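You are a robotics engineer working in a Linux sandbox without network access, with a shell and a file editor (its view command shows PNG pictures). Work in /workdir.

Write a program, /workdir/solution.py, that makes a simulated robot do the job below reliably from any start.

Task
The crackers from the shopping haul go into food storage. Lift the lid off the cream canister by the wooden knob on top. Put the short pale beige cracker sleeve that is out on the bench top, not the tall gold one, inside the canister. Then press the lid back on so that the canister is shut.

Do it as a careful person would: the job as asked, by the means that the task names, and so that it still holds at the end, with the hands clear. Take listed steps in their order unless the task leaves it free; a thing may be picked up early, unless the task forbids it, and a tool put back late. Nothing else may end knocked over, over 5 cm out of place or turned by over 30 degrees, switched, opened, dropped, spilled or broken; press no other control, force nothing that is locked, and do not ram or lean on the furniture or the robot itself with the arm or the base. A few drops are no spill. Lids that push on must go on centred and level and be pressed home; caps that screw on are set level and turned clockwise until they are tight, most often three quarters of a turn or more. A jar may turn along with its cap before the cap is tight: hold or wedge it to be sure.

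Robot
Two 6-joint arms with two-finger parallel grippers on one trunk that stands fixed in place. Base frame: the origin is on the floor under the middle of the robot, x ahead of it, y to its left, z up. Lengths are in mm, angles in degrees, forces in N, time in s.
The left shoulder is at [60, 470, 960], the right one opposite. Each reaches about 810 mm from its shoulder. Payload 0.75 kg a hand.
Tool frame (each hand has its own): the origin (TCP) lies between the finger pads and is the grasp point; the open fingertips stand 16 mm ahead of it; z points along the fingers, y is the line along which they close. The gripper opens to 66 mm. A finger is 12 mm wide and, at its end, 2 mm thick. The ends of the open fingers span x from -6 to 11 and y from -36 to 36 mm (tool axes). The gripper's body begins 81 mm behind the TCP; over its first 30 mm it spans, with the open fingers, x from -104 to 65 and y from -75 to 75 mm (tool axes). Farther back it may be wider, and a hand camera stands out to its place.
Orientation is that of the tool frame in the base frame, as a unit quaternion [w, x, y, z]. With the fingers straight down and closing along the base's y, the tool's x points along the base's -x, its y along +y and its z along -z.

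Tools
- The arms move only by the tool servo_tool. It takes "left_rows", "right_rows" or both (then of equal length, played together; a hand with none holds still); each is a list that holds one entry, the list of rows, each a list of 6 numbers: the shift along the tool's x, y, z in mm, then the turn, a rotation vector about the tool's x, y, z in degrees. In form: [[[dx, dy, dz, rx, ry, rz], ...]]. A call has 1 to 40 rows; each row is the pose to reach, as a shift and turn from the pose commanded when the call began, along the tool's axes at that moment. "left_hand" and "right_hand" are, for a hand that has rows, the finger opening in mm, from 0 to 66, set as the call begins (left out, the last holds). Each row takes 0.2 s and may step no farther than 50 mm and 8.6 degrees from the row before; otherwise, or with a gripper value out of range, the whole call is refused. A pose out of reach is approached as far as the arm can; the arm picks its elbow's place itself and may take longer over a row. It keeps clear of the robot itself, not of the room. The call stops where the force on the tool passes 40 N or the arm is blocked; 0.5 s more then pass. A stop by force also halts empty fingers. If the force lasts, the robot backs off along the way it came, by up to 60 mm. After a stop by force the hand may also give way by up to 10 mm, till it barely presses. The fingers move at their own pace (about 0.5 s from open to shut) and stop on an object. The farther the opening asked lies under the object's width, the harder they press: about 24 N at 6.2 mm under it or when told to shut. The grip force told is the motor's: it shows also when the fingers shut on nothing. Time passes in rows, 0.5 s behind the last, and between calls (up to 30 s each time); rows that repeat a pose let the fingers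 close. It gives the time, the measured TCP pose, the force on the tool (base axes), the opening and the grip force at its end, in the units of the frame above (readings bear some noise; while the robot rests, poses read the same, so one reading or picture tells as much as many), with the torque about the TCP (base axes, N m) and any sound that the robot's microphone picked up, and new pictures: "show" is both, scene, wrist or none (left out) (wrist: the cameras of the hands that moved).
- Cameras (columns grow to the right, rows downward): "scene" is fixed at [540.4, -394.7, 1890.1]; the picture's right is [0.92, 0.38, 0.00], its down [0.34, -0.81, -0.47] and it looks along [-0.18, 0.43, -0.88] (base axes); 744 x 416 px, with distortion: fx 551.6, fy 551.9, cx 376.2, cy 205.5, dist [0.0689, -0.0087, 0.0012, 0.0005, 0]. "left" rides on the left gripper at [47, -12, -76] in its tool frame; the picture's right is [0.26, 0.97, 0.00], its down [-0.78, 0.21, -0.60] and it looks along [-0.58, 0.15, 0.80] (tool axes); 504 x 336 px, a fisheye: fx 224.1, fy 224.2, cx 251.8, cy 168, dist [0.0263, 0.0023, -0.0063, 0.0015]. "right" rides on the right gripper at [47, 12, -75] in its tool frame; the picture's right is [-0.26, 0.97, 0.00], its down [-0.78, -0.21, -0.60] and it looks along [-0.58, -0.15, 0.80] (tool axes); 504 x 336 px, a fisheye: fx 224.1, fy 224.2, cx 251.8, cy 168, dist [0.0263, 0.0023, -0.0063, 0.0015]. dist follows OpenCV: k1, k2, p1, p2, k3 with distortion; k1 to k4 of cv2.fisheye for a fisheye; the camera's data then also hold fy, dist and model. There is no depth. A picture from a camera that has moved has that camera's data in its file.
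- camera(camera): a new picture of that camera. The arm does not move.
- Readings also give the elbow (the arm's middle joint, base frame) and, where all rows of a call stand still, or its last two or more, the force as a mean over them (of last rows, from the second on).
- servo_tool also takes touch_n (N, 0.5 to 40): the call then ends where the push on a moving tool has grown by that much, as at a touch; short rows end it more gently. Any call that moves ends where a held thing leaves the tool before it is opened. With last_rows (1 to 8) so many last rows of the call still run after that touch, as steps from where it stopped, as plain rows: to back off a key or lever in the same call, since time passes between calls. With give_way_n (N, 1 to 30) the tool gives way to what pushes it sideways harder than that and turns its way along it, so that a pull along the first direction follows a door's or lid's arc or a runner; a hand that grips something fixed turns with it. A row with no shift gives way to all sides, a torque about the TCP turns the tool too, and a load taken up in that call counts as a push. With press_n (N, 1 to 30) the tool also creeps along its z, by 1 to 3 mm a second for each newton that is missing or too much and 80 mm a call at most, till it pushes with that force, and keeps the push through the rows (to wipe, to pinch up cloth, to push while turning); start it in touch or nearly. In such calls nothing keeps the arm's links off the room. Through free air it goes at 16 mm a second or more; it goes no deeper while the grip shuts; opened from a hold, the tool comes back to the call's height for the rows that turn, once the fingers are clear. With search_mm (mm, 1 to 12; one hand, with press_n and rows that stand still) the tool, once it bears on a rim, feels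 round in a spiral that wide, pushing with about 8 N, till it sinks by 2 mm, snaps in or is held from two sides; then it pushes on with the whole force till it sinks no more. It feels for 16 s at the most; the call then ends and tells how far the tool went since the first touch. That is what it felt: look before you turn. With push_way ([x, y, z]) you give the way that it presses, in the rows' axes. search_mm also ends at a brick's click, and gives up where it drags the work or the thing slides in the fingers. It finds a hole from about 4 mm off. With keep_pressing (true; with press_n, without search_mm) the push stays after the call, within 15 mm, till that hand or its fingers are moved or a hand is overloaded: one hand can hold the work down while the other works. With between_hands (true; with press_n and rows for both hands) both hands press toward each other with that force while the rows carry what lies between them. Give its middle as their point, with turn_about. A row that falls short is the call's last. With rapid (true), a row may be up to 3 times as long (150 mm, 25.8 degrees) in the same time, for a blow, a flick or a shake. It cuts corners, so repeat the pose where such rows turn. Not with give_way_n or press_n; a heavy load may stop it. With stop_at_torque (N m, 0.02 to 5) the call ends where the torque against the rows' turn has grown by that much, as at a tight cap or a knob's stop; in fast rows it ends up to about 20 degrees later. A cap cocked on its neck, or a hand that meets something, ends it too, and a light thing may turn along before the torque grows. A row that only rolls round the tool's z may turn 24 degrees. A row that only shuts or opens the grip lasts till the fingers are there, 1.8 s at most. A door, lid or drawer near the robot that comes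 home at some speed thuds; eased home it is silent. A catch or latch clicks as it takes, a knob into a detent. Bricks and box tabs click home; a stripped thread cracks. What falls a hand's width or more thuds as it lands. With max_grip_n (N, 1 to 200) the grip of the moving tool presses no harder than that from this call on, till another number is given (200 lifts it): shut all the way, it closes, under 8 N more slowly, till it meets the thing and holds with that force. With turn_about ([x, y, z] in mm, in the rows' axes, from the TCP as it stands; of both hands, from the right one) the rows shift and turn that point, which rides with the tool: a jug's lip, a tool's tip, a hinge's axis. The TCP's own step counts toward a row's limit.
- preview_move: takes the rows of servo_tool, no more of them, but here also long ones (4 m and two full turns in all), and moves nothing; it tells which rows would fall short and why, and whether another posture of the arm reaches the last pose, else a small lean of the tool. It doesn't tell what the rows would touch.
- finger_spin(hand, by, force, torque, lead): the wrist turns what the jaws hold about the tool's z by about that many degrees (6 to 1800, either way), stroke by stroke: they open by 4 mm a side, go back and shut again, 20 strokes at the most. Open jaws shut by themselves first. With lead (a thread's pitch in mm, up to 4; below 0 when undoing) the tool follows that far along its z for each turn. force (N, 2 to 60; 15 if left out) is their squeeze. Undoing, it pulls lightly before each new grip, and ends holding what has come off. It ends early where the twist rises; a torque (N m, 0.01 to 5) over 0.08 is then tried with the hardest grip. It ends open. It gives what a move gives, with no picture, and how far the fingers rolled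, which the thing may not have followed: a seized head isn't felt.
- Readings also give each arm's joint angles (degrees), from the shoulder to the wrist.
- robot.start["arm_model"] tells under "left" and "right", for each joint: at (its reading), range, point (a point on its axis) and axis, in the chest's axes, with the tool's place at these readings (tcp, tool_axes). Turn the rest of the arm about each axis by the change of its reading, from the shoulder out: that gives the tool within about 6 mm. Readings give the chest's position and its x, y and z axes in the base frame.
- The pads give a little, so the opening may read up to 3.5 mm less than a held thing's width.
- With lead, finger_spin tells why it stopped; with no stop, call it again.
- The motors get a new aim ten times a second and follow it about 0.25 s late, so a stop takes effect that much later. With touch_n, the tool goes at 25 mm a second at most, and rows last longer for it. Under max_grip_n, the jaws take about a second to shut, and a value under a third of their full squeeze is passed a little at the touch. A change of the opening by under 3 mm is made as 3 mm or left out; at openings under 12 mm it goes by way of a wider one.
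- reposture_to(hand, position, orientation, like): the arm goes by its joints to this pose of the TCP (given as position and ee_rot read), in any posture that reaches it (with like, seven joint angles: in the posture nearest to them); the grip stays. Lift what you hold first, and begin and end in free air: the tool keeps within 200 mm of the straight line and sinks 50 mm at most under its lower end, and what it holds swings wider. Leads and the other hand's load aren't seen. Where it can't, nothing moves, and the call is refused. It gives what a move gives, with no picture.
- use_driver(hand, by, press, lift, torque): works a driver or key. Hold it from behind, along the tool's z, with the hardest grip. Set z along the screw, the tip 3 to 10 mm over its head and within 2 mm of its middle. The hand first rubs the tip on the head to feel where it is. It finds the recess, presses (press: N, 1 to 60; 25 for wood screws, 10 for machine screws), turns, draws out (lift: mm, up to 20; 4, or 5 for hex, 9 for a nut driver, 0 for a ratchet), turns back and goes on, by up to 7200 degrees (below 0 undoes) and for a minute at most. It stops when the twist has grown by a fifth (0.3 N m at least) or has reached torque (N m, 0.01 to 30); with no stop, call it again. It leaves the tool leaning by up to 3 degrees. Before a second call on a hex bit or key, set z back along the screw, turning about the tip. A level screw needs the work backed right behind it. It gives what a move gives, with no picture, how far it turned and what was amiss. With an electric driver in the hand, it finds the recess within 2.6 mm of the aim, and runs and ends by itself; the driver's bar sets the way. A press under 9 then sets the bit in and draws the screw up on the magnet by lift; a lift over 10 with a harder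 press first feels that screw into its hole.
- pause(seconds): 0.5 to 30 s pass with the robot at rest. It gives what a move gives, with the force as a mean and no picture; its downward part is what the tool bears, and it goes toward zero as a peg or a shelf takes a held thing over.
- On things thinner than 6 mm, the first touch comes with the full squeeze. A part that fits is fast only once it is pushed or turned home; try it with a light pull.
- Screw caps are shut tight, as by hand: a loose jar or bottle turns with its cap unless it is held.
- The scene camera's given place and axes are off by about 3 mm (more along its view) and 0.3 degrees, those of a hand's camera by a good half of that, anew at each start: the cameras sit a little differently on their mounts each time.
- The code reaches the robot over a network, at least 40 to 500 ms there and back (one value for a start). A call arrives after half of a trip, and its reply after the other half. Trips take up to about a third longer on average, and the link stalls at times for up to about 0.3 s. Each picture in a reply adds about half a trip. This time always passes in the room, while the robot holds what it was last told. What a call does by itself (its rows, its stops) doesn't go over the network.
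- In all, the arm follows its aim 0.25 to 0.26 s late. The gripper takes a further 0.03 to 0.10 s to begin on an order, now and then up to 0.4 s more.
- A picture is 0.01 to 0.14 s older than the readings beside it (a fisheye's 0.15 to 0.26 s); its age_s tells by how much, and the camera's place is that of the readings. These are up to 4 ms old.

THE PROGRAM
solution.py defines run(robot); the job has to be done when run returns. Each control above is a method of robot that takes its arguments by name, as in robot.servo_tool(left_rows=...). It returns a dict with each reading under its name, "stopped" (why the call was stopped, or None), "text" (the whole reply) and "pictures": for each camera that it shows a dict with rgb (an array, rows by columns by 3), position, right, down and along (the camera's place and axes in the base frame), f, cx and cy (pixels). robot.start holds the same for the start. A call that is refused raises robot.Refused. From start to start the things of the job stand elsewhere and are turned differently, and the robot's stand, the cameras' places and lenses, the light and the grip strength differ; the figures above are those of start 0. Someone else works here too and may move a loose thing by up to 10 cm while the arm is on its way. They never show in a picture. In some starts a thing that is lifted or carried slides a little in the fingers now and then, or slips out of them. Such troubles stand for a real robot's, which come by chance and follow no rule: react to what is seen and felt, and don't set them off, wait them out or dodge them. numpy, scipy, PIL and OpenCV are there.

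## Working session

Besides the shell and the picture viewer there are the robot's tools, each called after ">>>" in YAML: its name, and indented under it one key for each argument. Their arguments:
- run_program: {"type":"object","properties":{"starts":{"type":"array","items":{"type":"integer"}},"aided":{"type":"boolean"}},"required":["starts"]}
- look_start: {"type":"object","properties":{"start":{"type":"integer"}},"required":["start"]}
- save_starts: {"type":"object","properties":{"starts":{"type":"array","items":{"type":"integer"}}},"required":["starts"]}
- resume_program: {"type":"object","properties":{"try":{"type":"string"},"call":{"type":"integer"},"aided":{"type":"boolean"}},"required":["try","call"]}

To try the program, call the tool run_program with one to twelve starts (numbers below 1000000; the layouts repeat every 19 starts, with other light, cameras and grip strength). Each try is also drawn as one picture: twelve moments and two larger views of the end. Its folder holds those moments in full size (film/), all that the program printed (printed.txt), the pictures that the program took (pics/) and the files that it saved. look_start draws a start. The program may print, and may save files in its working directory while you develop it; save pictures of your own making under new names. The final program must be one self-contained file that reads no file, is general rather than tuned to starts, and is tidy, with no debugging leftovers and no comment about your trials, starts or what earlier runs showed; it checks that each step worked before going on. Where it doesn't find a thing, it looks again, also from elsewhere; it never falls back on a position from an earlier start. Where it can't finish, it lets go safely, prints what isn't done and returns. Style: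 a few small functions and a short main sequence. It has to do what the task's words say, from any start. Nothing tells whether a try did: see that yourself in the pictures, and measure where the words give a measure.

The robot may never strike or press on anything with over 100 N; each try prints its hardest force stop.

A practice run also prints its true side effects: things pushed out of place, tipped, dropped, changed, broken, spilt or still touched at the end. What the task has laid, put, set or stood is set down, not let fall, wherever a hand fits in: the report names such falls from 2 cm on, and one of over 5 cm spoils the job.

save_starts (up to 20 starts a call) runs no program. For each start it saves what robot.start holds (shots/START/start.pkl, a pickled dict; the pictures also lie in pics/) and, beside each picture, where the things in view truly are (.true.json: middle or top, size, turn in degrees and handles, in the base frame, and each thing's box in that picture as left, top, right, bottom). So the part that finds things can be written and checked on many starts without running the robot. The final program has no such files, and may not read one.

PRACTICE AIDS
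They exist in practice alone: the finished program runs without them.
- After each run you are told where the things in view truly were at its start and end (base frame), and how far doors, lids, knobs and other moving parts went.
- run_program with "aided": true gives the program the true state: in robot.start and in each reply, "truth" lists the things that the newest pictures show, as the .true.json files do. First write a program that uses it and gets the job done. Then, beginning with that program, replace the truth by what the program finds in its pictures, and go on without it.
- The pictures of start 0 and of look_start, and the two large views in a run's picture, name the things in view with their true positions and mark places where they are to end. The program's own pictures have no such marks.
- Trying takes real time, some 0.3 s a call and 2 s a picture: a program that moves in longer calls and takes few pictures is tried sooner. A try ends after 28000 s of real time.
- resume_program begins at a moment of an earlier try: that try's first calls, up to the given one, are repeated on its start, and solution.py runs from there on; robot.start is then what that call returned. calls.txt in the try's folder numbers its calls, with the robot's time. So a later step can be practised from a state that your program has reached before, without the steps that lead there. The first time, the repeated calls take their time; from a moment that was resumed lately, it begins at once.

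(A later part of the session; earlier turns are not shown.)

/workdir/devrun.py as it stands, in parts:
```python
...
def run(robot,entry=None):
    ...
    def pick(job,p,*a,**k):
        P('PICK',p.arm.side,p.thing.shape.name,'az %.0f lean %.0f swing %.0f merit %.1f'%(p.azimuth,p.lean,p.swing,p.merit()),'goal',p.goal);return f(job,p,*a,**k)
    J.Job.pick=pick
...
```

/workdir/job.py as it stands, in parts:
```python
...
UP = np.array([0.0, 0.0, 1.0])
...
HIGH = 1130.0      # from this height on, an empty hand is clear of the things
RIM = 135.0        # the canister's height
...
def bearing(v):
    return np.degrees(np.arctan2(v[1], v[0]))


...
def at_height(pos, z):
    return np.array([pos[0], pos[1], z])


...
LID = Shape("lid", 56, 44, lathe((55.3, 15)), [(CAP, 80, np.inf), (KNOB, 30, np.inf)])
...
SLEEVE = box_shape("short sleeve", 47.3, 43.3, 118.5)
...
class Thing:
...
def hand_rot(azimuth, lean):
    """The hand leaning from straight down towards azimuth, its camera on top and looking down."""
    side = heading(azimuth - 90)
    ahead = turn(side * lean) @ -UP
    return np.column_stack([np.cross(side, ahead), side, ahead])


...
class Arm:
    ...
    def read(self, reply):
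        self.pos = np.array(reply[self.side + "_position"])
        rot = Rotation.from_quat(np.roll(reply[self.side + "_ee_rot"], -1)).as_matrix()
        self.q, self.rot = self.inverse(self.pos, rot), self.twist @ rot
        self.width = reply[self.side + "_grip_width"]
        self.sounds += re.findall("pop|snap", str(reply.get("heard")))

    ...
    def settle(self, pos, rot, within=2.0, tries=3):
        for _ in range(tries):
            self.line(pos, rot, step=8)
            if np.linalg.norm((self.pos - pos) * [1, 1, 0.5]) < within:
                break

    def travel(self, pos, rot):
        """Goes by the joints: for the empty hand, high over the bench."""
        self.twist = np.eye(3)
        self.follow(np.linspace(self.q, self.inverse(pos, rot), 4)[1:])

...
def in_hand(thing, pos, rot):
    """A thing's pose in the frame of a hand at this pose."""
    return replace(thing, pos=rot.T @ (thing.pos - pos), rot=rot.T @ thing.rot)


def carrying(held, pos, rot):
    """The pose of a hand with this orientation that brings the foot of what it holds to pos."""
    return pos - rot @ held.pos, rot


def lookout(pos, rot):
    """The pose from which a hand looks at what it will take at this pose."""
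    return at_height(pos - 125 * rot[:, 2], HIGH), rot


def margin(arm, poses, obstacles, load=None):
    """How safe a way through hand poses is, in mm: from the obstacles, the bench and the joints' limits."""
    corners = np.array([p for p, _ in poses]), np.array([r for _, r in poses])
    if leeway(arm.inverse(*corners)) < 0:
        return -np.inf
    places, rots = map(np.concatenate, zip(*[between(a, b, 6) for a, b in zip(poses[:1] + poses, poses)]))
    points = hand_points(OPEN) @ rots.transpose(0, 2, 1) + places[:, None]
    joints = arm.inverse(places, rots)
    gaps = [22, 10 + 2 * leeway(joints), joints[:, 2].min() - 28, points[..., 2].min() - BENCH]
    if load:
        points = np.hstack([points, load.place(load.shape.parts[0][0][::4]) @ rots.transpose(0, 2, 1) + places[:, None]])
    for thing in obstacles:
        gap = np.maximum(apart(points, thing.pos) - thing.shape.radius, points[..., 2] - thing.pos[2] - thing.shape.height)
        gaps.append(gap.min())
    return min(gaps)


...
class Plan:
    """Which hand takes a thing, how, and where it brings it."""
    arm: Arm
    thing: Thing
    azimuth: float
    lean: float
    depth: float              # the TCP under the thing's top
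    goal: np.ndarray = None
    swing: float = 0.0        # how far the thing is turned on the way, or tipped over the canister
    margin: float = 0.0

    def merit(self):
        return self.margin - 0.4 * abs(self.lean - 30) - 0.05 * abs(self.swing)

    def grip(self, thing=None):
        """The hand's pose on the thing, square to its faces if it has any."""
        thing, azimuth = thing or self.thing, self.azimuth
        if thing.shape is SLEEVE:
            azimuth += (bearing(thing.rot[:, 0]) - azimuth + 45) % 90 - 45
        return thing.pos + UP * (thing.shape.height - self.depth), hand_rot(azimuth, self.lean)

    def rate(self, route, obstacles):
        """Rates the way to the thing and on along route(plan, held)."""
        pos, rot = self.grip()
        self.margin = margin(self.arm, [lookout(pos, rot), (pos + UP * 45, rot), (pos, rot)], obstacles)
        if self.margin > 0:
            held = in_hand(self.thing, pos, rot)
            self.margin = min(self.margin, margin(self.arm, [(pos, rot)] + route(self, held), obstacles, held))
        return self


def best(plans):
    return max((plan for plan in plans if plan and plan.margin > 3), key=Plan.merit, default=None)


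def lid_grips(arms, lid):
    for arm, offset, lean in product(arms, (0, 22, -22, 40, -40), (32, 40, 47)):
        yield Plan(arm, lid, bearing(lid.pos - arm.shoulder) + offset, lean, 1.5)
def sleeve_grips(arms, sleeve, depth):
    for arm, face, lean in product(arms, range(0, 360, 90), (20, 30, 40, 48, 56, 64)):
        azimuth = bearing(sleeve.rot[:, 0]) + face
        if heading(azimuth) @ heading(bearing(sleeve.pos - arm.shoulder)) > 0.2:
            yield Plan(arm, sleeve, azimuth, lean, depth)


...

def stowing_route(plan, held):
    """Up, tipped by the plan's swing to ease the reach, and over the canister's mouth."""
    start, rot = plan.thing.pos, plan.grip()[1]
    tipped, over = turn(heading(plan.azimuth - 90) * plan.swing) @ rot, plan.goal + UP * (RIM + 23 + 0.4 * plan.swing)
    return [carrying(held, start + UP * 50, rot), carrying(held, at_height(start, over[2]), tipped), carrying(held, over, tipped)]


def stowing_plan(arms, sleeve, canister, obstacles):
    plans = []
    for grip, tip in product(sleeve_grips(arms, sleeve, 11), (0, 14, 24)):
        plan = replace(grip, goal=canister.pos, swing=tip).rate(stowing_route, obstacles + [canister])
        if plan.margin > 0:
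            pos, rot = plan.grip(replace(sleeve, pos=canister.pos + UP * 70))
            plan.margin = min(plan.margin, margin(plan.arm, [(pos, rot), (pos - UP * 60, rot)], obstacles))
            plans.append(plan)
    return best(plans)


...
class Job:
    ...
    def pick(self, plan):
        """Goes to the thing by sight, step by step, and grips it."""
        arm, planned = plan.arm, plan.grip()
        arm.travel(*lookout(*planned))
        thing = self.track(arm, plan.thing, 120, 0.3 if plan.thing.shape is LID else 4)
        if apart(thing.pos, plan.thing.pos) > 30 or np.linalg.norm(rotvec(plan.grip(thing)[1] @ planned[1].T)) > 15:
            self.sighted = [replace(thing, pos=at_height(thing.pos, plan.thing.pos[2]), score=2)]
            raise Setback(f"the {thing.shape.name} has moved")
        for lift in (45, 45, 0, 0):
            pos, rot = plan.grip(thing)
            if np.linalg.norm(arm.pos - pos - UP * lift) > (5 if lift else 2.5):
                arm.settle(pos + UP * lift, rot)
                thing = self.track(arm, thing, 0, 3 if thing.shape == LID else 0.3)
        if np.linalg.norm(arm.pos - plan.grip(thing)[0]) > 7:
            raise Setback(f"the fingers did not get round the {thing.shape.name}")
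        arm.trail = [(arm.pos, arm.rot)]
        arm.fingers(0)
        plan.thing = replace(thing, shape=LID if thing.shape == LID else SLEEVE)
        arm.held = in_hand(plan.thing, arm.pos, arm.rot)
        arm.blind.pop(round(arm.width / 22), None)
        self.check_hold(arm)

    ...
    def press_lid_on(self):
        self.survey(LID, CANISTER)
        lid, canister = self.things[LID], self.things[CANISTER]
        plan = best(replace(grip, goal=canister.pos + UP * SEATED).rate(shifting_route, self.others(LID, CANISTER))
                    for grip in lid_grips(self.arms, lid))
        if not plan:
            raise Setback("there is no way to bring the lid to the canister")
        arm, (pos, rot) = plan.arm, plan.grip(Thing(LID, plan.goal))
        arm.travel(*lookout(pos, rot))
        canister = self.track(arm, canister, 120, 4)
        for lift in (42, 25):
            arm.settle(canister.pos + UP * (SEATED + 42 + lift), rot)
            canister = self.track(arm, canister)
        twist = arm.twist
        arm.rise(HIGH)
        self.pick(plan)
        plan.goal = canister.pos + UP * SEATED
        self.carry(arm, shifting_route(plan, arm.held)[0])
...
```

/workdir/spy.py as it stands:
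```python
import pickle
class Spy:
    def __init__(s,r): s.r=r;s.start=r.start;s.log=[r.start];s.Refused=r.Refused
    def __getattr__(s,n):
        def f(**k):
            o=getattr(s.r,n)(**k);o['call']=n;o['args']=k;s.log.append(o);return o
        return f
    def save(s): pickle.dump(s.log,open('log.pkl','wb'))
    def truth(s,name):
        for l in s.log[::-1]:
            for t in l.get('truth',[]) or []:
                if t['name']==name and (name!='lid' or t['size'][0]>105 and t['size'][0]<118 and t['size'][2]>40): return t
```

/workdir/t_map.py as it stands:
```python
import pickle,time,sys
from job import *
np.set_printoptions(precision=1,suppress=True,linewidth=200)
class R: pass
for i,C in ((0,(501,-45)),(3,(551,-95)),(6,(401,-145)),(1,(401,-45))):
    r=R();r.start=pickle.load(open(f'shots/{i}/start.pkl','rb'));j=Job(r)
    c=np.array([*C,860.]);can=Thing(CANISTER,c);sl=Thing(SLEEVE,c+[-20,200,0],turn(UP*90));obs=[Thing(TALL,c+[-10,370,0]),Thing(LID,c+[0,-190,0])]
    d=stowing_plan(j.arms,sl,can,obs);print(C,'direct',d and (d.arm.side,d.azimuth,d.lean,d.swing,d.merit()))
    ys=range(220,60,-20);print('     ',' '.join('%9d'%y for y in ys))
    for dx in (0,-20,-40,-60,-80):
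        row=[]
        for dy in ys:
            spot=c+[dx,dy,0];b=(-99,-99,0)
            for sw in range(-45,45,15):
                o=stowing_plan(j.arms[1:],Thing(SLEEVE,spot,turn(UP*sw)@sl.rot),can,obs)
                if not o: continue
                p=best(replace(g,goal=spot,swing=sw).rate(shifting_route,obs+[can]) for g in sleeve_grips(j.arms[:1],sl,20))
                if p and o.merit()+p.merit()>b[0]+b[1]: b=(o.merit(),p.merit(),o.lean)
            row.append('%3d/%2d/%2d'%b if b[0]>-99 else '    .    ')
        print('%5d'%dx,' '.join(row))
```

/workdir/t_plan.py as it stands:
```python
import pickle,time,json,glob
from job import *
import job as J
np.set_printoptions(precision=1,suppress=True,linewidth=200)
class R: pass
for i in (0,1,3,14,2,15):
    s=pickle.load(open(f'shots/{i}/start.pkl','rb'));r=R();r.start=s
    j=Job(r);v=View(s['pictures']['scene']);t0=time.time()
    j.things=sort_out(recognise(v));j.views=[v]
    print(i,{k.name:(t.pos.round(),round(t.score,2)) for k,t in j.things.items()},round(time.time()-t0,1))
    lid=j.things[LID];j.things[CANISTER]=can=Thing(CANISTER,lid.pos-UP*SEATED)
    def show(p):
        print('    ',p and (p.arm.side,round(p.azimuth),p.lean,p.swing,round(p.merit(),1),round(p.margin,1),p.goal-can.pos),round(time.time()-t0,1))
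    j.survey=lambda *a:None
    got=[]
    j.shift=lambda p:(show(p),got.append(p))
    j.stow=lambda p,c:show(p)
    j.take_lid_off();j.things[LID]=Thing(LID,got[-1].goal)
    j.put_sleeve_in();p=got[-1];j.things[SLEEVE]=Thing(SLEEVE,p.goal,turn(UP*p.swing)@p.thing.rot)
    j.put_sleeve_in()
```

```bash
cd /workdir; cat > ed.py <<'E'
class Ed:
    def __init__(s,f='job.py'): s.f=f;s.s=open(f).read()
    def rep(s,a,b,new):
        i=s.s.index(a);j=s.s.index(b,i);s.s=s.s[:i]+new+s.s[j:]
    def sub(s,a,b):
        assert a in s.s,a
        s.s=s.s.replace(a,b)
    def save(s): open(s.f,'w').write(s.s)
E
python - <<'E'
from ed import Ed
e=Ed();rep,sub=e.rep,e.sub
rep("    swing: float = 0.0 ","def best(",'''    swing: float = 0.0        # how far the thing is turned on the way
    tip: float = 0.0          # further lean of the raised hand, which eases the reach
    margin: float = 0.0

    def merit(self):
        return self.margin - 0.5 * abs(self.lean - 30) - 0.05 * (abs(self.swing) + self.tip)

    def grip(self, thing=None, lift=0):
        """The hand's pose on or over the thing, square to its faces if it has any."""
        thing, azimuth = thing or self.thing, self.azimuth
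        if thing.shape is SLEEVE:
            azimuth += (bearing(thing.rot[:, 0]) - azimuth + 45) % 90 - 45
        return thing.pos + UP * (thing.shape.height - self.depth + lift), hand_rot(azimuth, self.lean + self.tip * (lift > 0))

    def lookout(self, thing=None):
        """The pose from which the hand first looks at the thing."""
        pos, rot = self.grip(thing, 1)
        return at_height(pos - 125 * rot[:, 2], HIGH), rot

    def rate(self, route, obstacles):
        """Rates the way to the thing and on along route(plan, held)."""
        self.margin = margin(self.arm, [self.lookout(), self.grip(lift=45), self.grip()], obstacles)
        if self.margin > 0:
            held = in_hand(self.thing, *self.grip())
            self.margin = min(self.margin, margin(self.arm, [self.grip()] + route(self, held), obstacles, held))
        return self


''')
rep("def lookout(pos, rot)","def margin(","")
rep("def stowing_route","def stowing_plan",'''def stowing_route(plan, held):
    """Up, tipped, and over the canister's mouth."""
    start, tipped = plan.thing.pos, plan.grip(lift=1)[1]
    over = plan.goal + UP * (RIM + 23 + 0.4 * plan.tip)
    return [carrying(held, start + UP * 50, tipped), carrying(held, at_height(start, over[2]), tipped), carrying(held, over, tipped)]


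''')
sub("goal=canister.pos, swing=tip)","goal=canister.pos, tip=tip)")
sub("(20, 30, 40, 48, 56, 64))","(20, 30, 37, 44, 52, 60))")
sub("(0, 14, 24))","(0, 12, 22))")
sub('''        arm, planned = plan.arm, plan.grip()
        arm.travel(*lookout(*planned))
''','''        arm, planned = plan.arm, plan.grip()
        arm.travel(*plan.lookout())
''')
sub('''            pos, rot = plan.grip(thing)
            if np.linalg.norm(arm.pos - pos - UP * lift) > (5 if lift else 2.5):
                arm.settle(pos + UP * lift, rot)
''','''            if np.linalg.norm(arm.pos - plan.grip(thing, lift)[0]) > (5 if lift else 2.5):
                arm.settle(*plan.grip(thing, lift))
''')
sub('''        arm, (pos, rot) = plan.arm, plan.grip(Thing(LID, plan.goal))
        arm.travel(*lookout(pos, rot))
''','''        arm, rot = plan.arm, plan.grip()[1]
        arm.travel(*plan.lookout(Thing(LID, plan.goal)))
''')
e.save()
E
sed -i 's/p.lean,p.swing,round/p.lean,p.swing,p.tip,round/' t_plan.py; sed -i "s/lean %.0f swing %.0f merit %.1f'%(p.azimuth,p.lean,p.swing,p.merit())/lean %.0f+%.0f swing %.0f margin %.1f'%(p.azimuth,p.lean,p.tip,p.swing,p.margin)/" devrun.py; python t_plan.py | sed 's/np.float64//g;s/array//g' | grep -v lid; python t_map.py | sed 's/np.float64//g'
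```

```text
     ('right', 65, 47, 0.0, 0.0, 13.5, 22, ([ -28.3, -165. ,    0. ])) 1.6
     ('left', 3, 30, 15, 0.0, (20.9), (21.6), ([-80.3, 111.8,   0. ])) 5.5
     ('right', 18, 52, 0.0, 22, 9.9, 22, ([0., 0., 0.])) 5.6
     ('right', 73, 32, 0.0, 0.0, 21.0, 22, ([  -0.1, -185. ,    0. ])) 1.6
     ('left', 1, 30, 30, 0.0, 20.5, 22, ([-80.1, 125.6,   0. ])) 6.9
     ('right', 31, 37, 0.0, 22, 17.4, 22, ([0., 0., 0.])) 7.0
     ('right', 59, 47, 0.0, 0.0, 13.5, 22, ([  -1.4, -185. ,    0. ])) 1.5
     ('left', 1, 44, -30, 0.0, 13.5, 22, ([-81.4, 157.4,   0. ])) 5.1
     ('right', 61, 44, 0.0, 12, (8.5), (16.1), ([0., 0., 0.])) 5.1
     ('right', 67, 32, 0.0, 0.0, 21.0, 22, ([  -1.2, -185. ,    0. ])) 1.6
     ('left', -2, 30, 15, 0.0, 21.2, 22, ([-81.1, 110.7,   0. ])) 7.9
     ('right', 13, 30, 0.0, 22, 20.9, 22, ([0., 0., 0.])) 8.0
     ('right', 66, 47, 0.0, 0.0, 13.5, 22, ([  -2.2, -185. ,    0. ])) 1.4
     ('left', 271, 37, 15, 0.0, 17.8, 22, ([-82.1,  91.1,   0. ])) 4.8
     ('right', 16, 44, 0.0, 22, 13.9, 22, ([0., 0., 0.])) 4.9
     ('right', 60, 47, 0.0, 0.0, 13.5, 22, ([  -1.7, -185. ,    0. ])) 1.5
     ('left', 1, 44, -30, 0.0, 13.5, 22, ([-81.6, 157.1,   0. ])) 4.8
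     ('right', 61, 44, 0.0, 12, (8.6), (16.2), ([0., 0., 0.])) 4.9
(501, -45) direct None
            220       200       180       160       140       120       100        80
    0     .         .         .         .         .         .         .         .    
  -20     .         .         .      -8/15/60  -5/ 8/52  -6/ 8/60     .         .    
  -40     .         .         .      -3/20/60   1/14/60   0/15/60 -12/ 5/60     .    
  -60     .         .      -9/20/60   0/20/60   5/19/60   3/21/60   4/ 9/44  -6/ 6/52
  -80 -12/21/60     .      -4/20/60   4/20/60   8/20/52  11/16/44   9/21/52   3/22/60
(551, -95) direct None
            220       200       180       160       140       120       100        80
    0     .         .         .         .     -11/-11/60     .         .         .    
  -20     .         .         .         .      -4/-5/60     .         .         .    
  -40     .         .         .      -8/ 7/60   0/ 0/60  -9/ 9/60  -2/ 0/52     .    
  -60     .      -4/13/52   0/13/52  -2/11/60   5/ 5/60  -3/11/60   4/ 7/60   1/-4/37
  -80 -11/14/60   1/13/52   0/13/52   7/13/44   5/13/37   2/13/30   7/11/52   8/ 5/44
(401, -145) direct ('right', (360.0), 60, 0.0, (-2.2520215511701793))
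            220       200       180       160       140       120       100        80
    0  13/17/44  17/13/37  16/17/37  20/10/30  15/16/37   7/12/20     .         .    
  -20  13/17/44  17/15/37  17/17/37  20/14/30  17/18/37   7/16/20   0/ 0/37     .    
  -40  17/17/37  19/17/30  19/17/30  20/17/30  17/18/37  17/15/30   8/12/37     .    
  -60  17/17/37  20/17/30  20/17/30  20/17/30  18/18/30  20/18/30  16/10/30  11/ 8/30
  -80  18/17/30  20/17/30  20/17/30  20/17/30  19/18/30  20/18/30  21/12/30  18/15/30
(401, -45) direct ('left', (360.0), 60, 0.0, (-4.488514492524741))
            220       200       180       160       140       120       100        80
    0     .     -11/20/60   0/20/60  -3/15/44  -1/13/52     .         .         .    
  -20     .      -7/20/60   2/20/60   6/20/52   4/21/60   2/ 8/37     .         .    
  -40     .      -4/20/60   5/20/60   9/20/52  10/18/44   7/15/44  -2/ 5/52     .    
  -60 -13/20/60  -1/20/60   5/20/60   9/20/52  13/20/44  13/21/44   8/ 9/30   1/ 6/37
  -80  -3/21/44   0/20/60   6/20/52  10/20/44  14/20/37  18/20/30  17/21/37   7/22/52
```

```bash
cd /workdir; ls; wc -l job.py; cat solution.py; sed -n 1,420p job.py
```

```text
__pycache__
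an_f3.py
an_fric.py
an_fric2.py
an_pose.py
an_pose2.py
arm.py
calib.py
core.py
dev.py
devrun.py
dv.py
ed.py
exp1.py
exp2.py
frc.py
fric.npy
job.py
job_v1.py
kin.py
kin2.py
mov.py
pics
pics.py
runs
see.py
shots
solution.py
spy.py
start0
t_col.py
t_colr.py
t_edge.py
t_find.py
t_fr.py
t_fr2.py
t_free.py
t_g.py
t_map.py
t_plan.py
t_rec.py
view
vis.py
841 job.py
import sys
sys.path.insert(0,'/workdir')
from devrun import run
"""Takes the lid off the canister, stands the short cracker sleeve inside and presses the lid back on.

Lengths are in mm, angles in degrees, in the robot's base frame.
"""
import re
from dataclasses import dataclass, field, replace
from itertools import product

import cv2
import numpy as np
from scipy.spatial.transform import Rotation

UP = np.array([0.0, 0.0, 1.0])
BENCH = 860.0      # height of the bench top
HIGH = 1130.0      # from this height on, an empty hand is clear of the things
RIM = 135.0        # the canister's height
SEATED = 121.0     # the lid's lower edge over the canister's foot, when shut
OPEN = 66


class Setback(Exception):
    """A step did not work: back off, look again and start it over."""


# ---------------------------------------------------------------- geometry and shapes

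def unit(v):
    return v / np.linalg.norm(v, axis=-1, keepdims=True)


def turn(degrees):
    return Rotation.from_rotvec(degrees, degrees=True).as_matrix()


def rotvec(matrix):
    return Rotation.from_matrix(matrix).as_rotvec(degrees=True)


def heading(degrees):
    return turn(UP * degrees)[:, 0]


def bearing(v):
    return np.degrees(np.arctan2(v[1], v[0]))


def apart(a, b):
    """Distance as seen from above."""
    return np.linalg.norm((a - b)[..., :2], axis=-1)


def at_height(pos, z):
    return np.array([pos[0], pos[1], z])


def plane(centre, half, cell):
    """A level square grid of points."""
    x, y = np.meshgrid(*[np.arange(-half, half + 1, cell)] * 2, indexing="ij")
    return centre + np.dstack([x, y, 0 * x])


def between(start, end, count):
    """Poses on the straight way from one pose (position, rotation) to another."""
    share = np.arange(1, count + 1)[:, None] / count
    return start[0] + share * (end[0] - start[0]), turn(share * rotvec(end[1] @ start[1].T)) @ start[1]


def lathe(*rings):
    """The corners of a round body, from (radius, height) pairs."""
    a = (np.arange(48) + 0.5) * np.pi / 24
    return np.vstack([np.c_[r * np.cos(a), r * np.sin(a), np.full(48, z)] for r, z in rings])


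@dataclass(frozen=True)
class Shape:
    """What a thing looks like. The origin is under its middle. Shapes of one name are equal."""
    name: str
    radius: float = field(compare=False)
    height: float = field(compare=False)
    top: np.ndarray = field(compare=False)      # the border of its top face
    parts: list = field(compare=False)          # (convex body, number of outline points, height up to which they count)
    yaws: range = range(1)


def box_shape(name, length, width, height):
    ring = lathe((3, 0))
    foot = ring + np.sign(ring) * [length / 2 - 3, width / 2 - 3, 0]
    top = foot + UP * height
    parts = [(np.vstack([foot, top]), 80, np.inf), (top, 50, np.inf)]
    return Shape(name, np.hypot(length, width) / 2, height, top, parts, range(0, 180, 10))


KNOB = lathe((6.4, 33.5), (9.6, 35.9), (10.45, 38.8), (9.6, 41.7), (6.4, 44.1))
CAP = lathe((55.7, 0), (55.7, 14.5), (54.7, 17), (51, 20.3), (8, 23))
BODY = lathe((51, 0), (53, 2.5), (53, RIM))
MOUTH = lathe((51.7, RIM))
LID = Shape("lid", 56, 44, lathe((55.3, 15)), [(CAP, 80, np.inf), (KNOB, 30, np.inf)])
SEATED_LID = replace(LID, parts=[(np.vstack([CAP, BODY - UP * SEATED]), 100, np.inf), LID.parts[1]])
CANISTER = Shape("canister", 56, RIM, MOUTH, [(BODY, 60, RIM - 15), (MOUTH, 80, np.inf)])
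SLEEVE = box_shape("short sleeve", 47.3, 43.3, 118.5)
STOWED = replace(SLEEVE, name="sleeve in the canister", parts=SLEEVE.parts[1:])
TALL = box_shape("tall sleeve", 45.6, 36.2, 197.5)


@dataclass
class Thing:
    shape: Shape
    pos: np.ndarray
    rot: np.ndarray = field(default_factory=lambda: np.eye(3))
    score: float = 0.0        # the share of its visible outline that lay on edges
    seen: float = 0.0         # the share of its outline that was visible

    def place(self, points):
        return points @ self.rot.T + self.pos

    def turned(self, rot, pivot):
        return replace(self, pos=pivot + rot @ (self.pos - pivot), rot=rot @ self.rot)

    def righting(self):
        """The rotation that would stand it upright."""
        return turn(np.degrees(np.cross(self.rot[:, 2], UP)))

    def merit(self):
        return self.score * self.seen ** 0.15


# ---------------------------------------------------------------- seeing

def sample(image, uv):
    flat = uv.reshape(-1, uv.shape[-2], 2).astype(np.float32)
    return cv2.remap(image, flat, None, cv2.INTER_LINEAR).reshape(uv.shape[:-1] + image.shape[2:])


class View:
    """A picture with its camera. clear marks the pixels that can show the bench or things."""

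    def __init__(self, pic):
        self.pic = pic
        self.eye = np.array(pic["position"], float)
        self.axes = np.array([pic["right"], pic["down"], pic["along"]], float)
        self.lab = cv2.cvtColor(cv2.GaussianBlur(pic["rgb"].astype(np.float32) / 255, (0, 0), 0.9), cv2.COLOR_RGB2Lab)
        self.tone = self.lab * np.float32([0.4, 1.3, 1.0])
        self.clear = np.ones(self.lab.shape[:2], np.float32)
        self.on_hand = pic["model"] == "fisheye"

    def project(self, points):
        c = (points - self.eye) @ self.axes.T
        k, r = self.pic["dist"], np.hypot(c[..., 0], c[..., 1]) + 1e-9
        if self.on_hand:
            t = np.minimum(np.arctan2(r, c[..., 2]), 1.6)
            xy = c[..., :2] * (t * np.polyval([k[3], k[2], k[1], k[0], 1], t * t) / r)[..., None]
        else:
            x, y = c[..., 0] / c[..., 2], c[..., 1] / c[..., 2]
            s = x * x + y * y
            g = np.polyval([k[4], k[1], k[0], 1], np.minimum(s, 1.5))
            xy = np.stack([x * g + 2 * k[2] * x * y + k[3] * (s + 2 * x * x),
                           y * g + 2 * k[3] * x * y + k[2] * (s + 2 * y * y)], -1)
        return xy * [self.pic["f"], self.pic["fy"]] + [self.pic["cx"], self.pic["cy"]]

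    def shows(self, uv):
        return sample(self.clear, uv) > 0.99

    def colour(self, points):
        return np.median(sample(self.lab, self.project(points)), axis=0)

    def hide(self, thing):
        hull = cv2.convexHull(self.project(thing.place(thing.shape.parts[0][0])).astype(np.int32))
        cv2.fillConvexPoly(self.clear, hull, 0)
        cv2.polylines(self.clear, [hull], True, 0, 9)


def outline(body, eye, count):
    """Evenly spread points, with tangents, on a convex body's outline as seen from eye."""
    rays = body - eye
    ahead = unit(rays.mean(0))
    flat = (rays @ np.linalg.svd(ahead[None])[2][1:].T) / (rays @ ahead)[:, None]
    ring = cv2.convexHull(flat.astype(np.float32), returnPoints=False).ravel()
    ring = np.r_[ring, ring[0]]
    run = np.r_[0, np.cumsum(np.linalg.norm(np.diff(flat[ring], axis=0), axis=1))]
    at = (np.arange(count) + np.array([[0.5], [0.7], [0.3]])) * run[-1] / count
    points, after, before = np.stack([np.interp(at, run, body[ring, i]) for i in range(3)], -1)
    return points, unit(after - before)


def trace(view, thing):
    """The outline points and tangents of all parts of a thing."""
    traced = []
    for body, count, limit in thing.shape.parts:
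        points, tangents = outline(thing.place(body), view.eye, count)
        traced.append(np.hstack([points, tangents])[(points - thing.pos) @ thing.rot[:, 2] < limit])
    return np.hsplit(np.vstack(traced), 2)


def edges(view, points, tangents, reach):
    """For each outline point: the way across it, how far off an edge lies, how clear that is, and if the point shows."""
    uv = view.project(points)
    normal = unit((view.project(points + 0.1 * tangents) - uv)[:, ::-1] * [1, -1] + 1e-12)
    steps = np.arange(-reach - 1, reach + 1.01, 0.5)
    line = uv[:, None] + steps[:, None] * normal[:, None]
    profile = sample(view.tone, line)
    usable = view.shows(line)
    slope = np.linalg.norm(profile[:, 2:] - profile[:, :-2], axis=2) * usable[:, 2:] * usable[:, :-2]
    peak = (slope[:, 1:-1] >= slope[:, 2:]) & (slope[:, 1:-1] >= slope[:, :-2])
    merit = peak * slope[:, 1:-1] / (slope[:, 1:-1] + 1.0) * (1 - 0.5 * (steps[2:-2] / reach) ** 2)
    best = merit.argmax(1)
    a, b, c = (slope[np.arange(len(uv)), best + i] for i in range(3))
    miss = np.clip(steps[best + 2] + 0.25 * (c - a) / np.maximum(2 * b - a - c, 1e-6), -reach, reach)
    seen = usable[:, np.abs(steps) <= 1.5].all(1)
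    strength = np.clip((b - 0.25) / 0.5, 0, 1) * (merit.max(1) > 0) * (np.minimum(a, c) > 0) * seen
    return normal, miss, strength, seen


def fit(view, thing, rise, tilt, reaches=(12, 8, 6, 4, 3, 2, 2)):
    """Moves a thing till its outline lies on the picture's edges. rise and tilt say how freely."""
    slack = [10, 10, rise, tilt, tilt, 10 if len(thing.shape.yaws) > 1 else 0.01]
    moved, prior = np.zeros(6), np.diag(1 / np.square(slack))
    for reach in reaches:
        points, tangents = trace(view, thing)
        normal, miss, strength, seen = edges(view, points, tangents, reach)
        pivot = points.mean(0)
        motions = np.array([a + 0 * points for a in np.eye(3)] + [np.cross(np.radians(a), points - pivot) for a in np.eye(3)])
        slopes = ((view.project(points + 0.1 * motions) - view.project(points)) * normal).sum(2).T * 10
        step = np.zeros(6)
        for width in (1.0, 0.6, 0.35, 0.25):
            weighed = slopes.T * strength / (1 + ((miss - slopes @ step) / (width * reach)) ** 2) ** 2
            step = np.linalg.solve(weighed @ slopes + prior, weighed @ miss - prior @ moved)
        score = (strength * (np.abs(miss - slopes @ step) < max(1, 170 / np.linalg.norm(pivot - view.eye)))).sum() / max(seen.sum(), 1)
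        thing, moved = thing.turned(turn(step[3:]), pivot), moved + step
        thing = replace(thing, pos=thing.pos + step[:3], score=score, seen=seen.mean())
    return thing


def guesses(view, shape, centre, half, count):
    """Poses around centre, at its height, where the picture has edges like the shape's top face."""
    cell, pad = 3, 24
    grid = plane(centre, half + cell * pad, cell)
    uv = view.project(grid + UP * shape.top[0, 2])
    dx, dy = np.gradient(sample(view.tone, uv), axis=(0, 1))
    clear = cv2.erode(sample(view.clear, uv), np.ones((3, 3)))
    slopes = [np.linalg.norm(dx * np.cos(a) + dy * np.sin(a), axis=2) * clear for a in np.arange(12) * np.pi / 12]
    ridges = [(slopes[i] - slopes[i - 6]) / (slopes[i] + 1.0) for i in range(12)]
    size, votes = len(grid) - 2 * pad, []
    for yaw in shape.yaws:
        points, tangents = outline(shape.top @ turn(UP * yaw).T, UP * 1e4, 32)
        ways = np.round(bearing(tangents.T) / 15 + 6).astype(int) % 12
        cells = np.round(points / cell).astype(int) + pad
        votes.append(sum(ridges[way][i:i + size, j:j + size] for way, (i, j, _) in zip(ways, cells)))
    best, yaws = np.max(votes, axis=0), np.argmax(votes, axis=0)
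    peaks = sorted(np.argwhere((best == cv2.dilate(best, np.ones((7, 7)))) & (best > 3)), key=lambda p: -best[tuple(p)])
    return [Thing(shape, grid[i + pad, j + pad], turn(UP * (shape.yaws[yaws[i, j]] + quarter)))
            for i, j in peaks[:count] for quarter in shape.yaws[::9]]


def convincing(view, thing):
    """Enough of the outline fits, and the colours are right."""
    if thing.seen < 0.25:
        return False
    if thing.shape == LID:
        knob = view.colour(thing.place(lathe((4, 42))))
        return thing.score > 0.6 and knob[2] > 14 and knob[1] > 3 and knob[1] > view.colour(thing.place(CAP * [0.7, 0.7, 1]))[1] + 3
    if thing.shape is CANISTER:
        return thing.score > 0.65 and view.colour(thing.place(lathe((46, RIM))))[0] < 60
    top = thing.place(thing.shape.top * [0.6, 0.6, 1])
    return thing.score > 0.7 and view.colour(top)[0] > 45 and (thing.shape is TALL or view.shows(view.project(top)).mean() > 0.6)


def wrapped(view, thing):
    """A sleeve's top is white, and its wrapper is yellower than the bench right down to its foot."""
    def yellow(points):
        light, _, b = view.colour(points)
        return 100 * b / (light + 16)

    eye = (view.eye - thing.pos) @ thing.rot
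    way = np.eye(3)[np.abs(eye[:2]).argmax()] * np.sign(eye)
    face = lathe((5, 0))[::6] * (1 - np.abs(way)) + way * thing.shape.top.max(0)
    if abs(yellow(thing.place(thing.shape.top * [0.6, 0.6, 1])) - yellow(thing.place(lathe((70, 0))))) > 8:
        return False
    if eye @ way - face[0] @ way < 0.15 * eye[2]:
        return view.colour(thing.place(thing.shape.top * [0.6, 0.6, 1]))[0] > view.colour(thing.place(lathe((70, 0))))[0]
    return yellow(thing.place(face + UP * 30)) > yellow(thing.place(face + way * 10)) + 4


def recognise(view):
    """Whatever in a picture looks like a thing of the job."""
    for shape, lift in ((SEATED_LID, SEATED), (LID, 0), (CANISTER, 0), (SLEEVE, 0), (TALL, 0)):
        for guess in guesses(view, shape, np.array([480, 0, BENCH + lift]), 500, 30 if len(shape.yaws) > 1 else 10):
            thing = fit(view, guess, 8, 4, (8, 6, 4, 3, 2, 2)) if view.on_hand else fit(view, guess, 3, 0.3, (4, 3, 2, 2))
            if thing.seen > 0.4 + 0.3 * view.on_hand and convincing(view, thing) and (len(shape.yaws) == 1 or wrapped(view, thing)):
                thing = thing.turned(thing.righting(), view.eye)
                if abs(thing.pos[2] - guess.pos[2]) < 30 and 250 < thing.pos[0] < 720:
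                    yield replace(thing, pos=at_height(thing.pos, guess.pos[2]), score=thing.score - 0.1 * view.on_hand)


def sort_out(sightings):
    """The best sighting of each thing; where two explain the same place, the better one."""
    things = {}
    for thing in sorted(sightings, key=Thing.merit, reverse=True):
        if all(apart(thing.pos, other.pos) > 0.8 * (thing.shape.radius + other.shape.radius) + 15 for other in things.values()):
            things.setdefault(thing.shape, thing)
    if LID in things and things[LID].shape is SEATED_LID:
        things[CANISTER] = Thing(CANISTER, things[LID].pos - UP * SEATED)
    return things


def clutter(view, spots, radius):
    """For each spot on the bench: how far from plain it looks within radius."""
    patch = plane(np.zeros(3), radius, 5).reshape(-1, 3)
    uv = view.project(spots[:, None] + patch[apart(patch, 0) < radius])
    tones = sample(view.tone, uv)
    spread = np.percentile(np.linalg.norm(tones - np.median(tones, axis=1, keepdims=True), axis=2), 95, axis=1)
    return np.where(view.shows(uv).all(1), np.minimum(spread, 15), 15)


# ---------------------------------------------------------------- moving

LIMITS = np.array([[-120, 120], [-60, 72], [24, 150], [-120, 120], [12, 116], [-168, 168]])
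ROW_STEPS = np.array([3.4, 3.4, 5.4, 8, 8, 8])      # what each joint alone may turn in one row


def hand_rot(azimuth, lean):
    """The hand leaning from straight down towards azimuth, its camera on top and looking down."""
    side = heading(azimuth - 90)
    ahead = turn(side * lean) @ -UP
    return np.column_stack([np.cross(side, ahead), side, ahead])


def leeway(joints):
    """Degrees left to the nearest joint limit."""
    return min((joints - LIMITS[:, 0]).min(), (LIMITS[:, 1] - joints).min())


class Arm:
    """pos is the TCP as read; rot is its orientation, corrected by twist from what the hand's camera saw."""

    def __init__(self, robot, side):
        self.robot, self.side = robot, side
        model = robot.start["arm_model"][side]
        corners = np.array([model["point"][1], model["point"][3], model["point"][5], model["tcp"]])
        self.shoulder = corners[0] + robot.start["chest position"]
        self.links = np.linalg.norm(np.diff(corners, axis=0), axis=1)
        self.twist, self.learnt = np.eye(3), np.zeros((2, 6))
        self.blind, self.sounds = {}, []
        self.held, self.trail = None, []
        self.read(robot.start)
        self.aim = self.q

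    def forward(self, q):
        upper, fore = (Rotation.from_euler("ZY", q[..., :2] + q[..., 2:3] * [0, bent], degrees=True) for bent in (0, 1))
        hand = fore * Rotation.from_euler("ZYZ", q[..., 3:], degrees=True)
        return self.shoulder + sum(r.apply(UP * a) for r, a in zip((upper, fore, hand), self.links)), hand.as_matrix()

    def inverse(self, pos, rot):
        """Joint angles with the elbow up; out of reach, the elbow comes out straight."""
        a, b, c = self.links
        wrist = pos - c * rot[..., 2] - self.shoulder
        far = np.linalg.norm(wrist, axis=-1)
        bend = np.arccos(np.clip((far * far - a * a - b * b) / (2 * a * b), -1, 1))
        yaw = np.arctan2(wrist[..., 1], wrist[..., 0])
        pitch = np.arccos(wrist[..., 2] / far) - np.arctan2(b * np.sin(bend), a + b * np.cos(bend))
        m = Rotation.from_euler("ZY", np.stack([yaw, pitch + bend], -1)).inv().as_matrix() @ rot
        return np.degrees(np.stack([yaw, pitch, bend, np.arctan2(m[..., 1, 2], m[..., 0, 2]),
                                    np.arccos(m[..., 2, 2].clip(-1, 1)), np.arctan2(m[..., 2, 1], -m[..., 2, 0])], -1))

    def read(self, reply):
        self.pos = np.array(reply[self.side + "_position"])
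        rot = Rotation.from_quat(np.roll(reply[self.side + "_ee_rot"], -1)).as_matrix()
        self.q, self.rot = self.inverse(self.pos, rot), self.twist @ rot
        self.width = reply[self.side + "_grip_width"]
        self.sounds += re.findall("pop|snap", str(reply.get("heard")))

    def friction(self, q):
        """By how much each joint ends beyond its aim, after falling and after rising."""
        out = apart(self.forward(q)[0], self.shoulder)
        return self.learnt + [[0.15, out / 240, 0.8, 0.3, 0.45, 0.3], [-0.15, -0.2, -0.3, -0.3, -0.1, -0.3]]

    def send(self, aims, **options):
        """Plays joint aims, after the one that the arm has now. Tells if the arm was stopped."""
        aims = np.array([self.aim] + aims)
        for first in range(0, len(aims) - 1, 40):
            pos, rot = self.forward(aims[first:first + 41])
            rows = np.hstack([(pos[1:] - pos[0]) @ rot[0], rotvec(rot[0].T @ rot[1:])])
            reply = self.robot.servo_tool(**{self.side + "_rows": [rows.round(3).tolist()]}, **options)
            self.read(reply)
            if reply["stopped"]:
                self.aim = self.q - self.friction(self.q).mean(0)
                return reply["stopped"]
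        self.aim = aims[-1]

    def follow(self, path, touching=False, tries=4):
        """Runs through joint angles, aiming off by the joints' friction, which is learnt in free air."""
        if leeway(path) < -10 and leeway(path[-1]) < leeway(self.q):
            raise Setback(f"a place is out of the {self.side} arm's reach")
        lag, way, mark, aims = self.q - self.aim, np.zeros(6), self.q, [self.aim]
        for q in path:
            going = np.abs(q - mark) > 0.08
            way, mark = np.where(going, np.sign(q - mark), way), np.where(going, q, mark)
            falling, rising = self.friction(q)
            lag = np.where(way < 0, falling, np.where(way > 0, rising, lag))
            count = int((np.abs(q - lag - aims[-1]) / ROW_STEPS).sum()) + 1
            aims += list(np.linspace(aims[-1], q - lag, count + 1)[1:])
        stopped = self.send(aims[1:] + aims[-1:] * 2)
        if stopped and (not tries or self.q[2] > 45):
            raise Setback(f"the {self.side} arm was {stopped}")
        if stopped:      # in a stretched arm, friction alone can read as a push
            self.follow(path[np.abs(path - self.q).sum(1).argmin():], touching, tries - 1)
        elif not touching:
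            miss = np.clip(self.q - path[-1], -1, 1)
            self.learnt = np.clip(self.learnt + 0.6 * np.array([way < 0, way > 0]) * miss, -1.5, 1.5)

    def line(self, pos, rot, step=15, touching=False):
        count = int(max(np.linalg.norm(pos - self.pos) / step, np.linalg.norm(rotvec(rot @ self.rot.T)) / 3)) + 1
        places, rots = between((self.pos, self.rot), (pos, rot), count)
        self.follow(self.inverse(places, self.twist.T @ rots), touching)

    def settle(self, pos, rot, within=2.0, tries=3):
        for _ in range(tries):
            self.line(pos, rot, step=8)
            if np.linalg.norm((self.pos - pos) * [1, 1, 0.5]) < within:
                break
```

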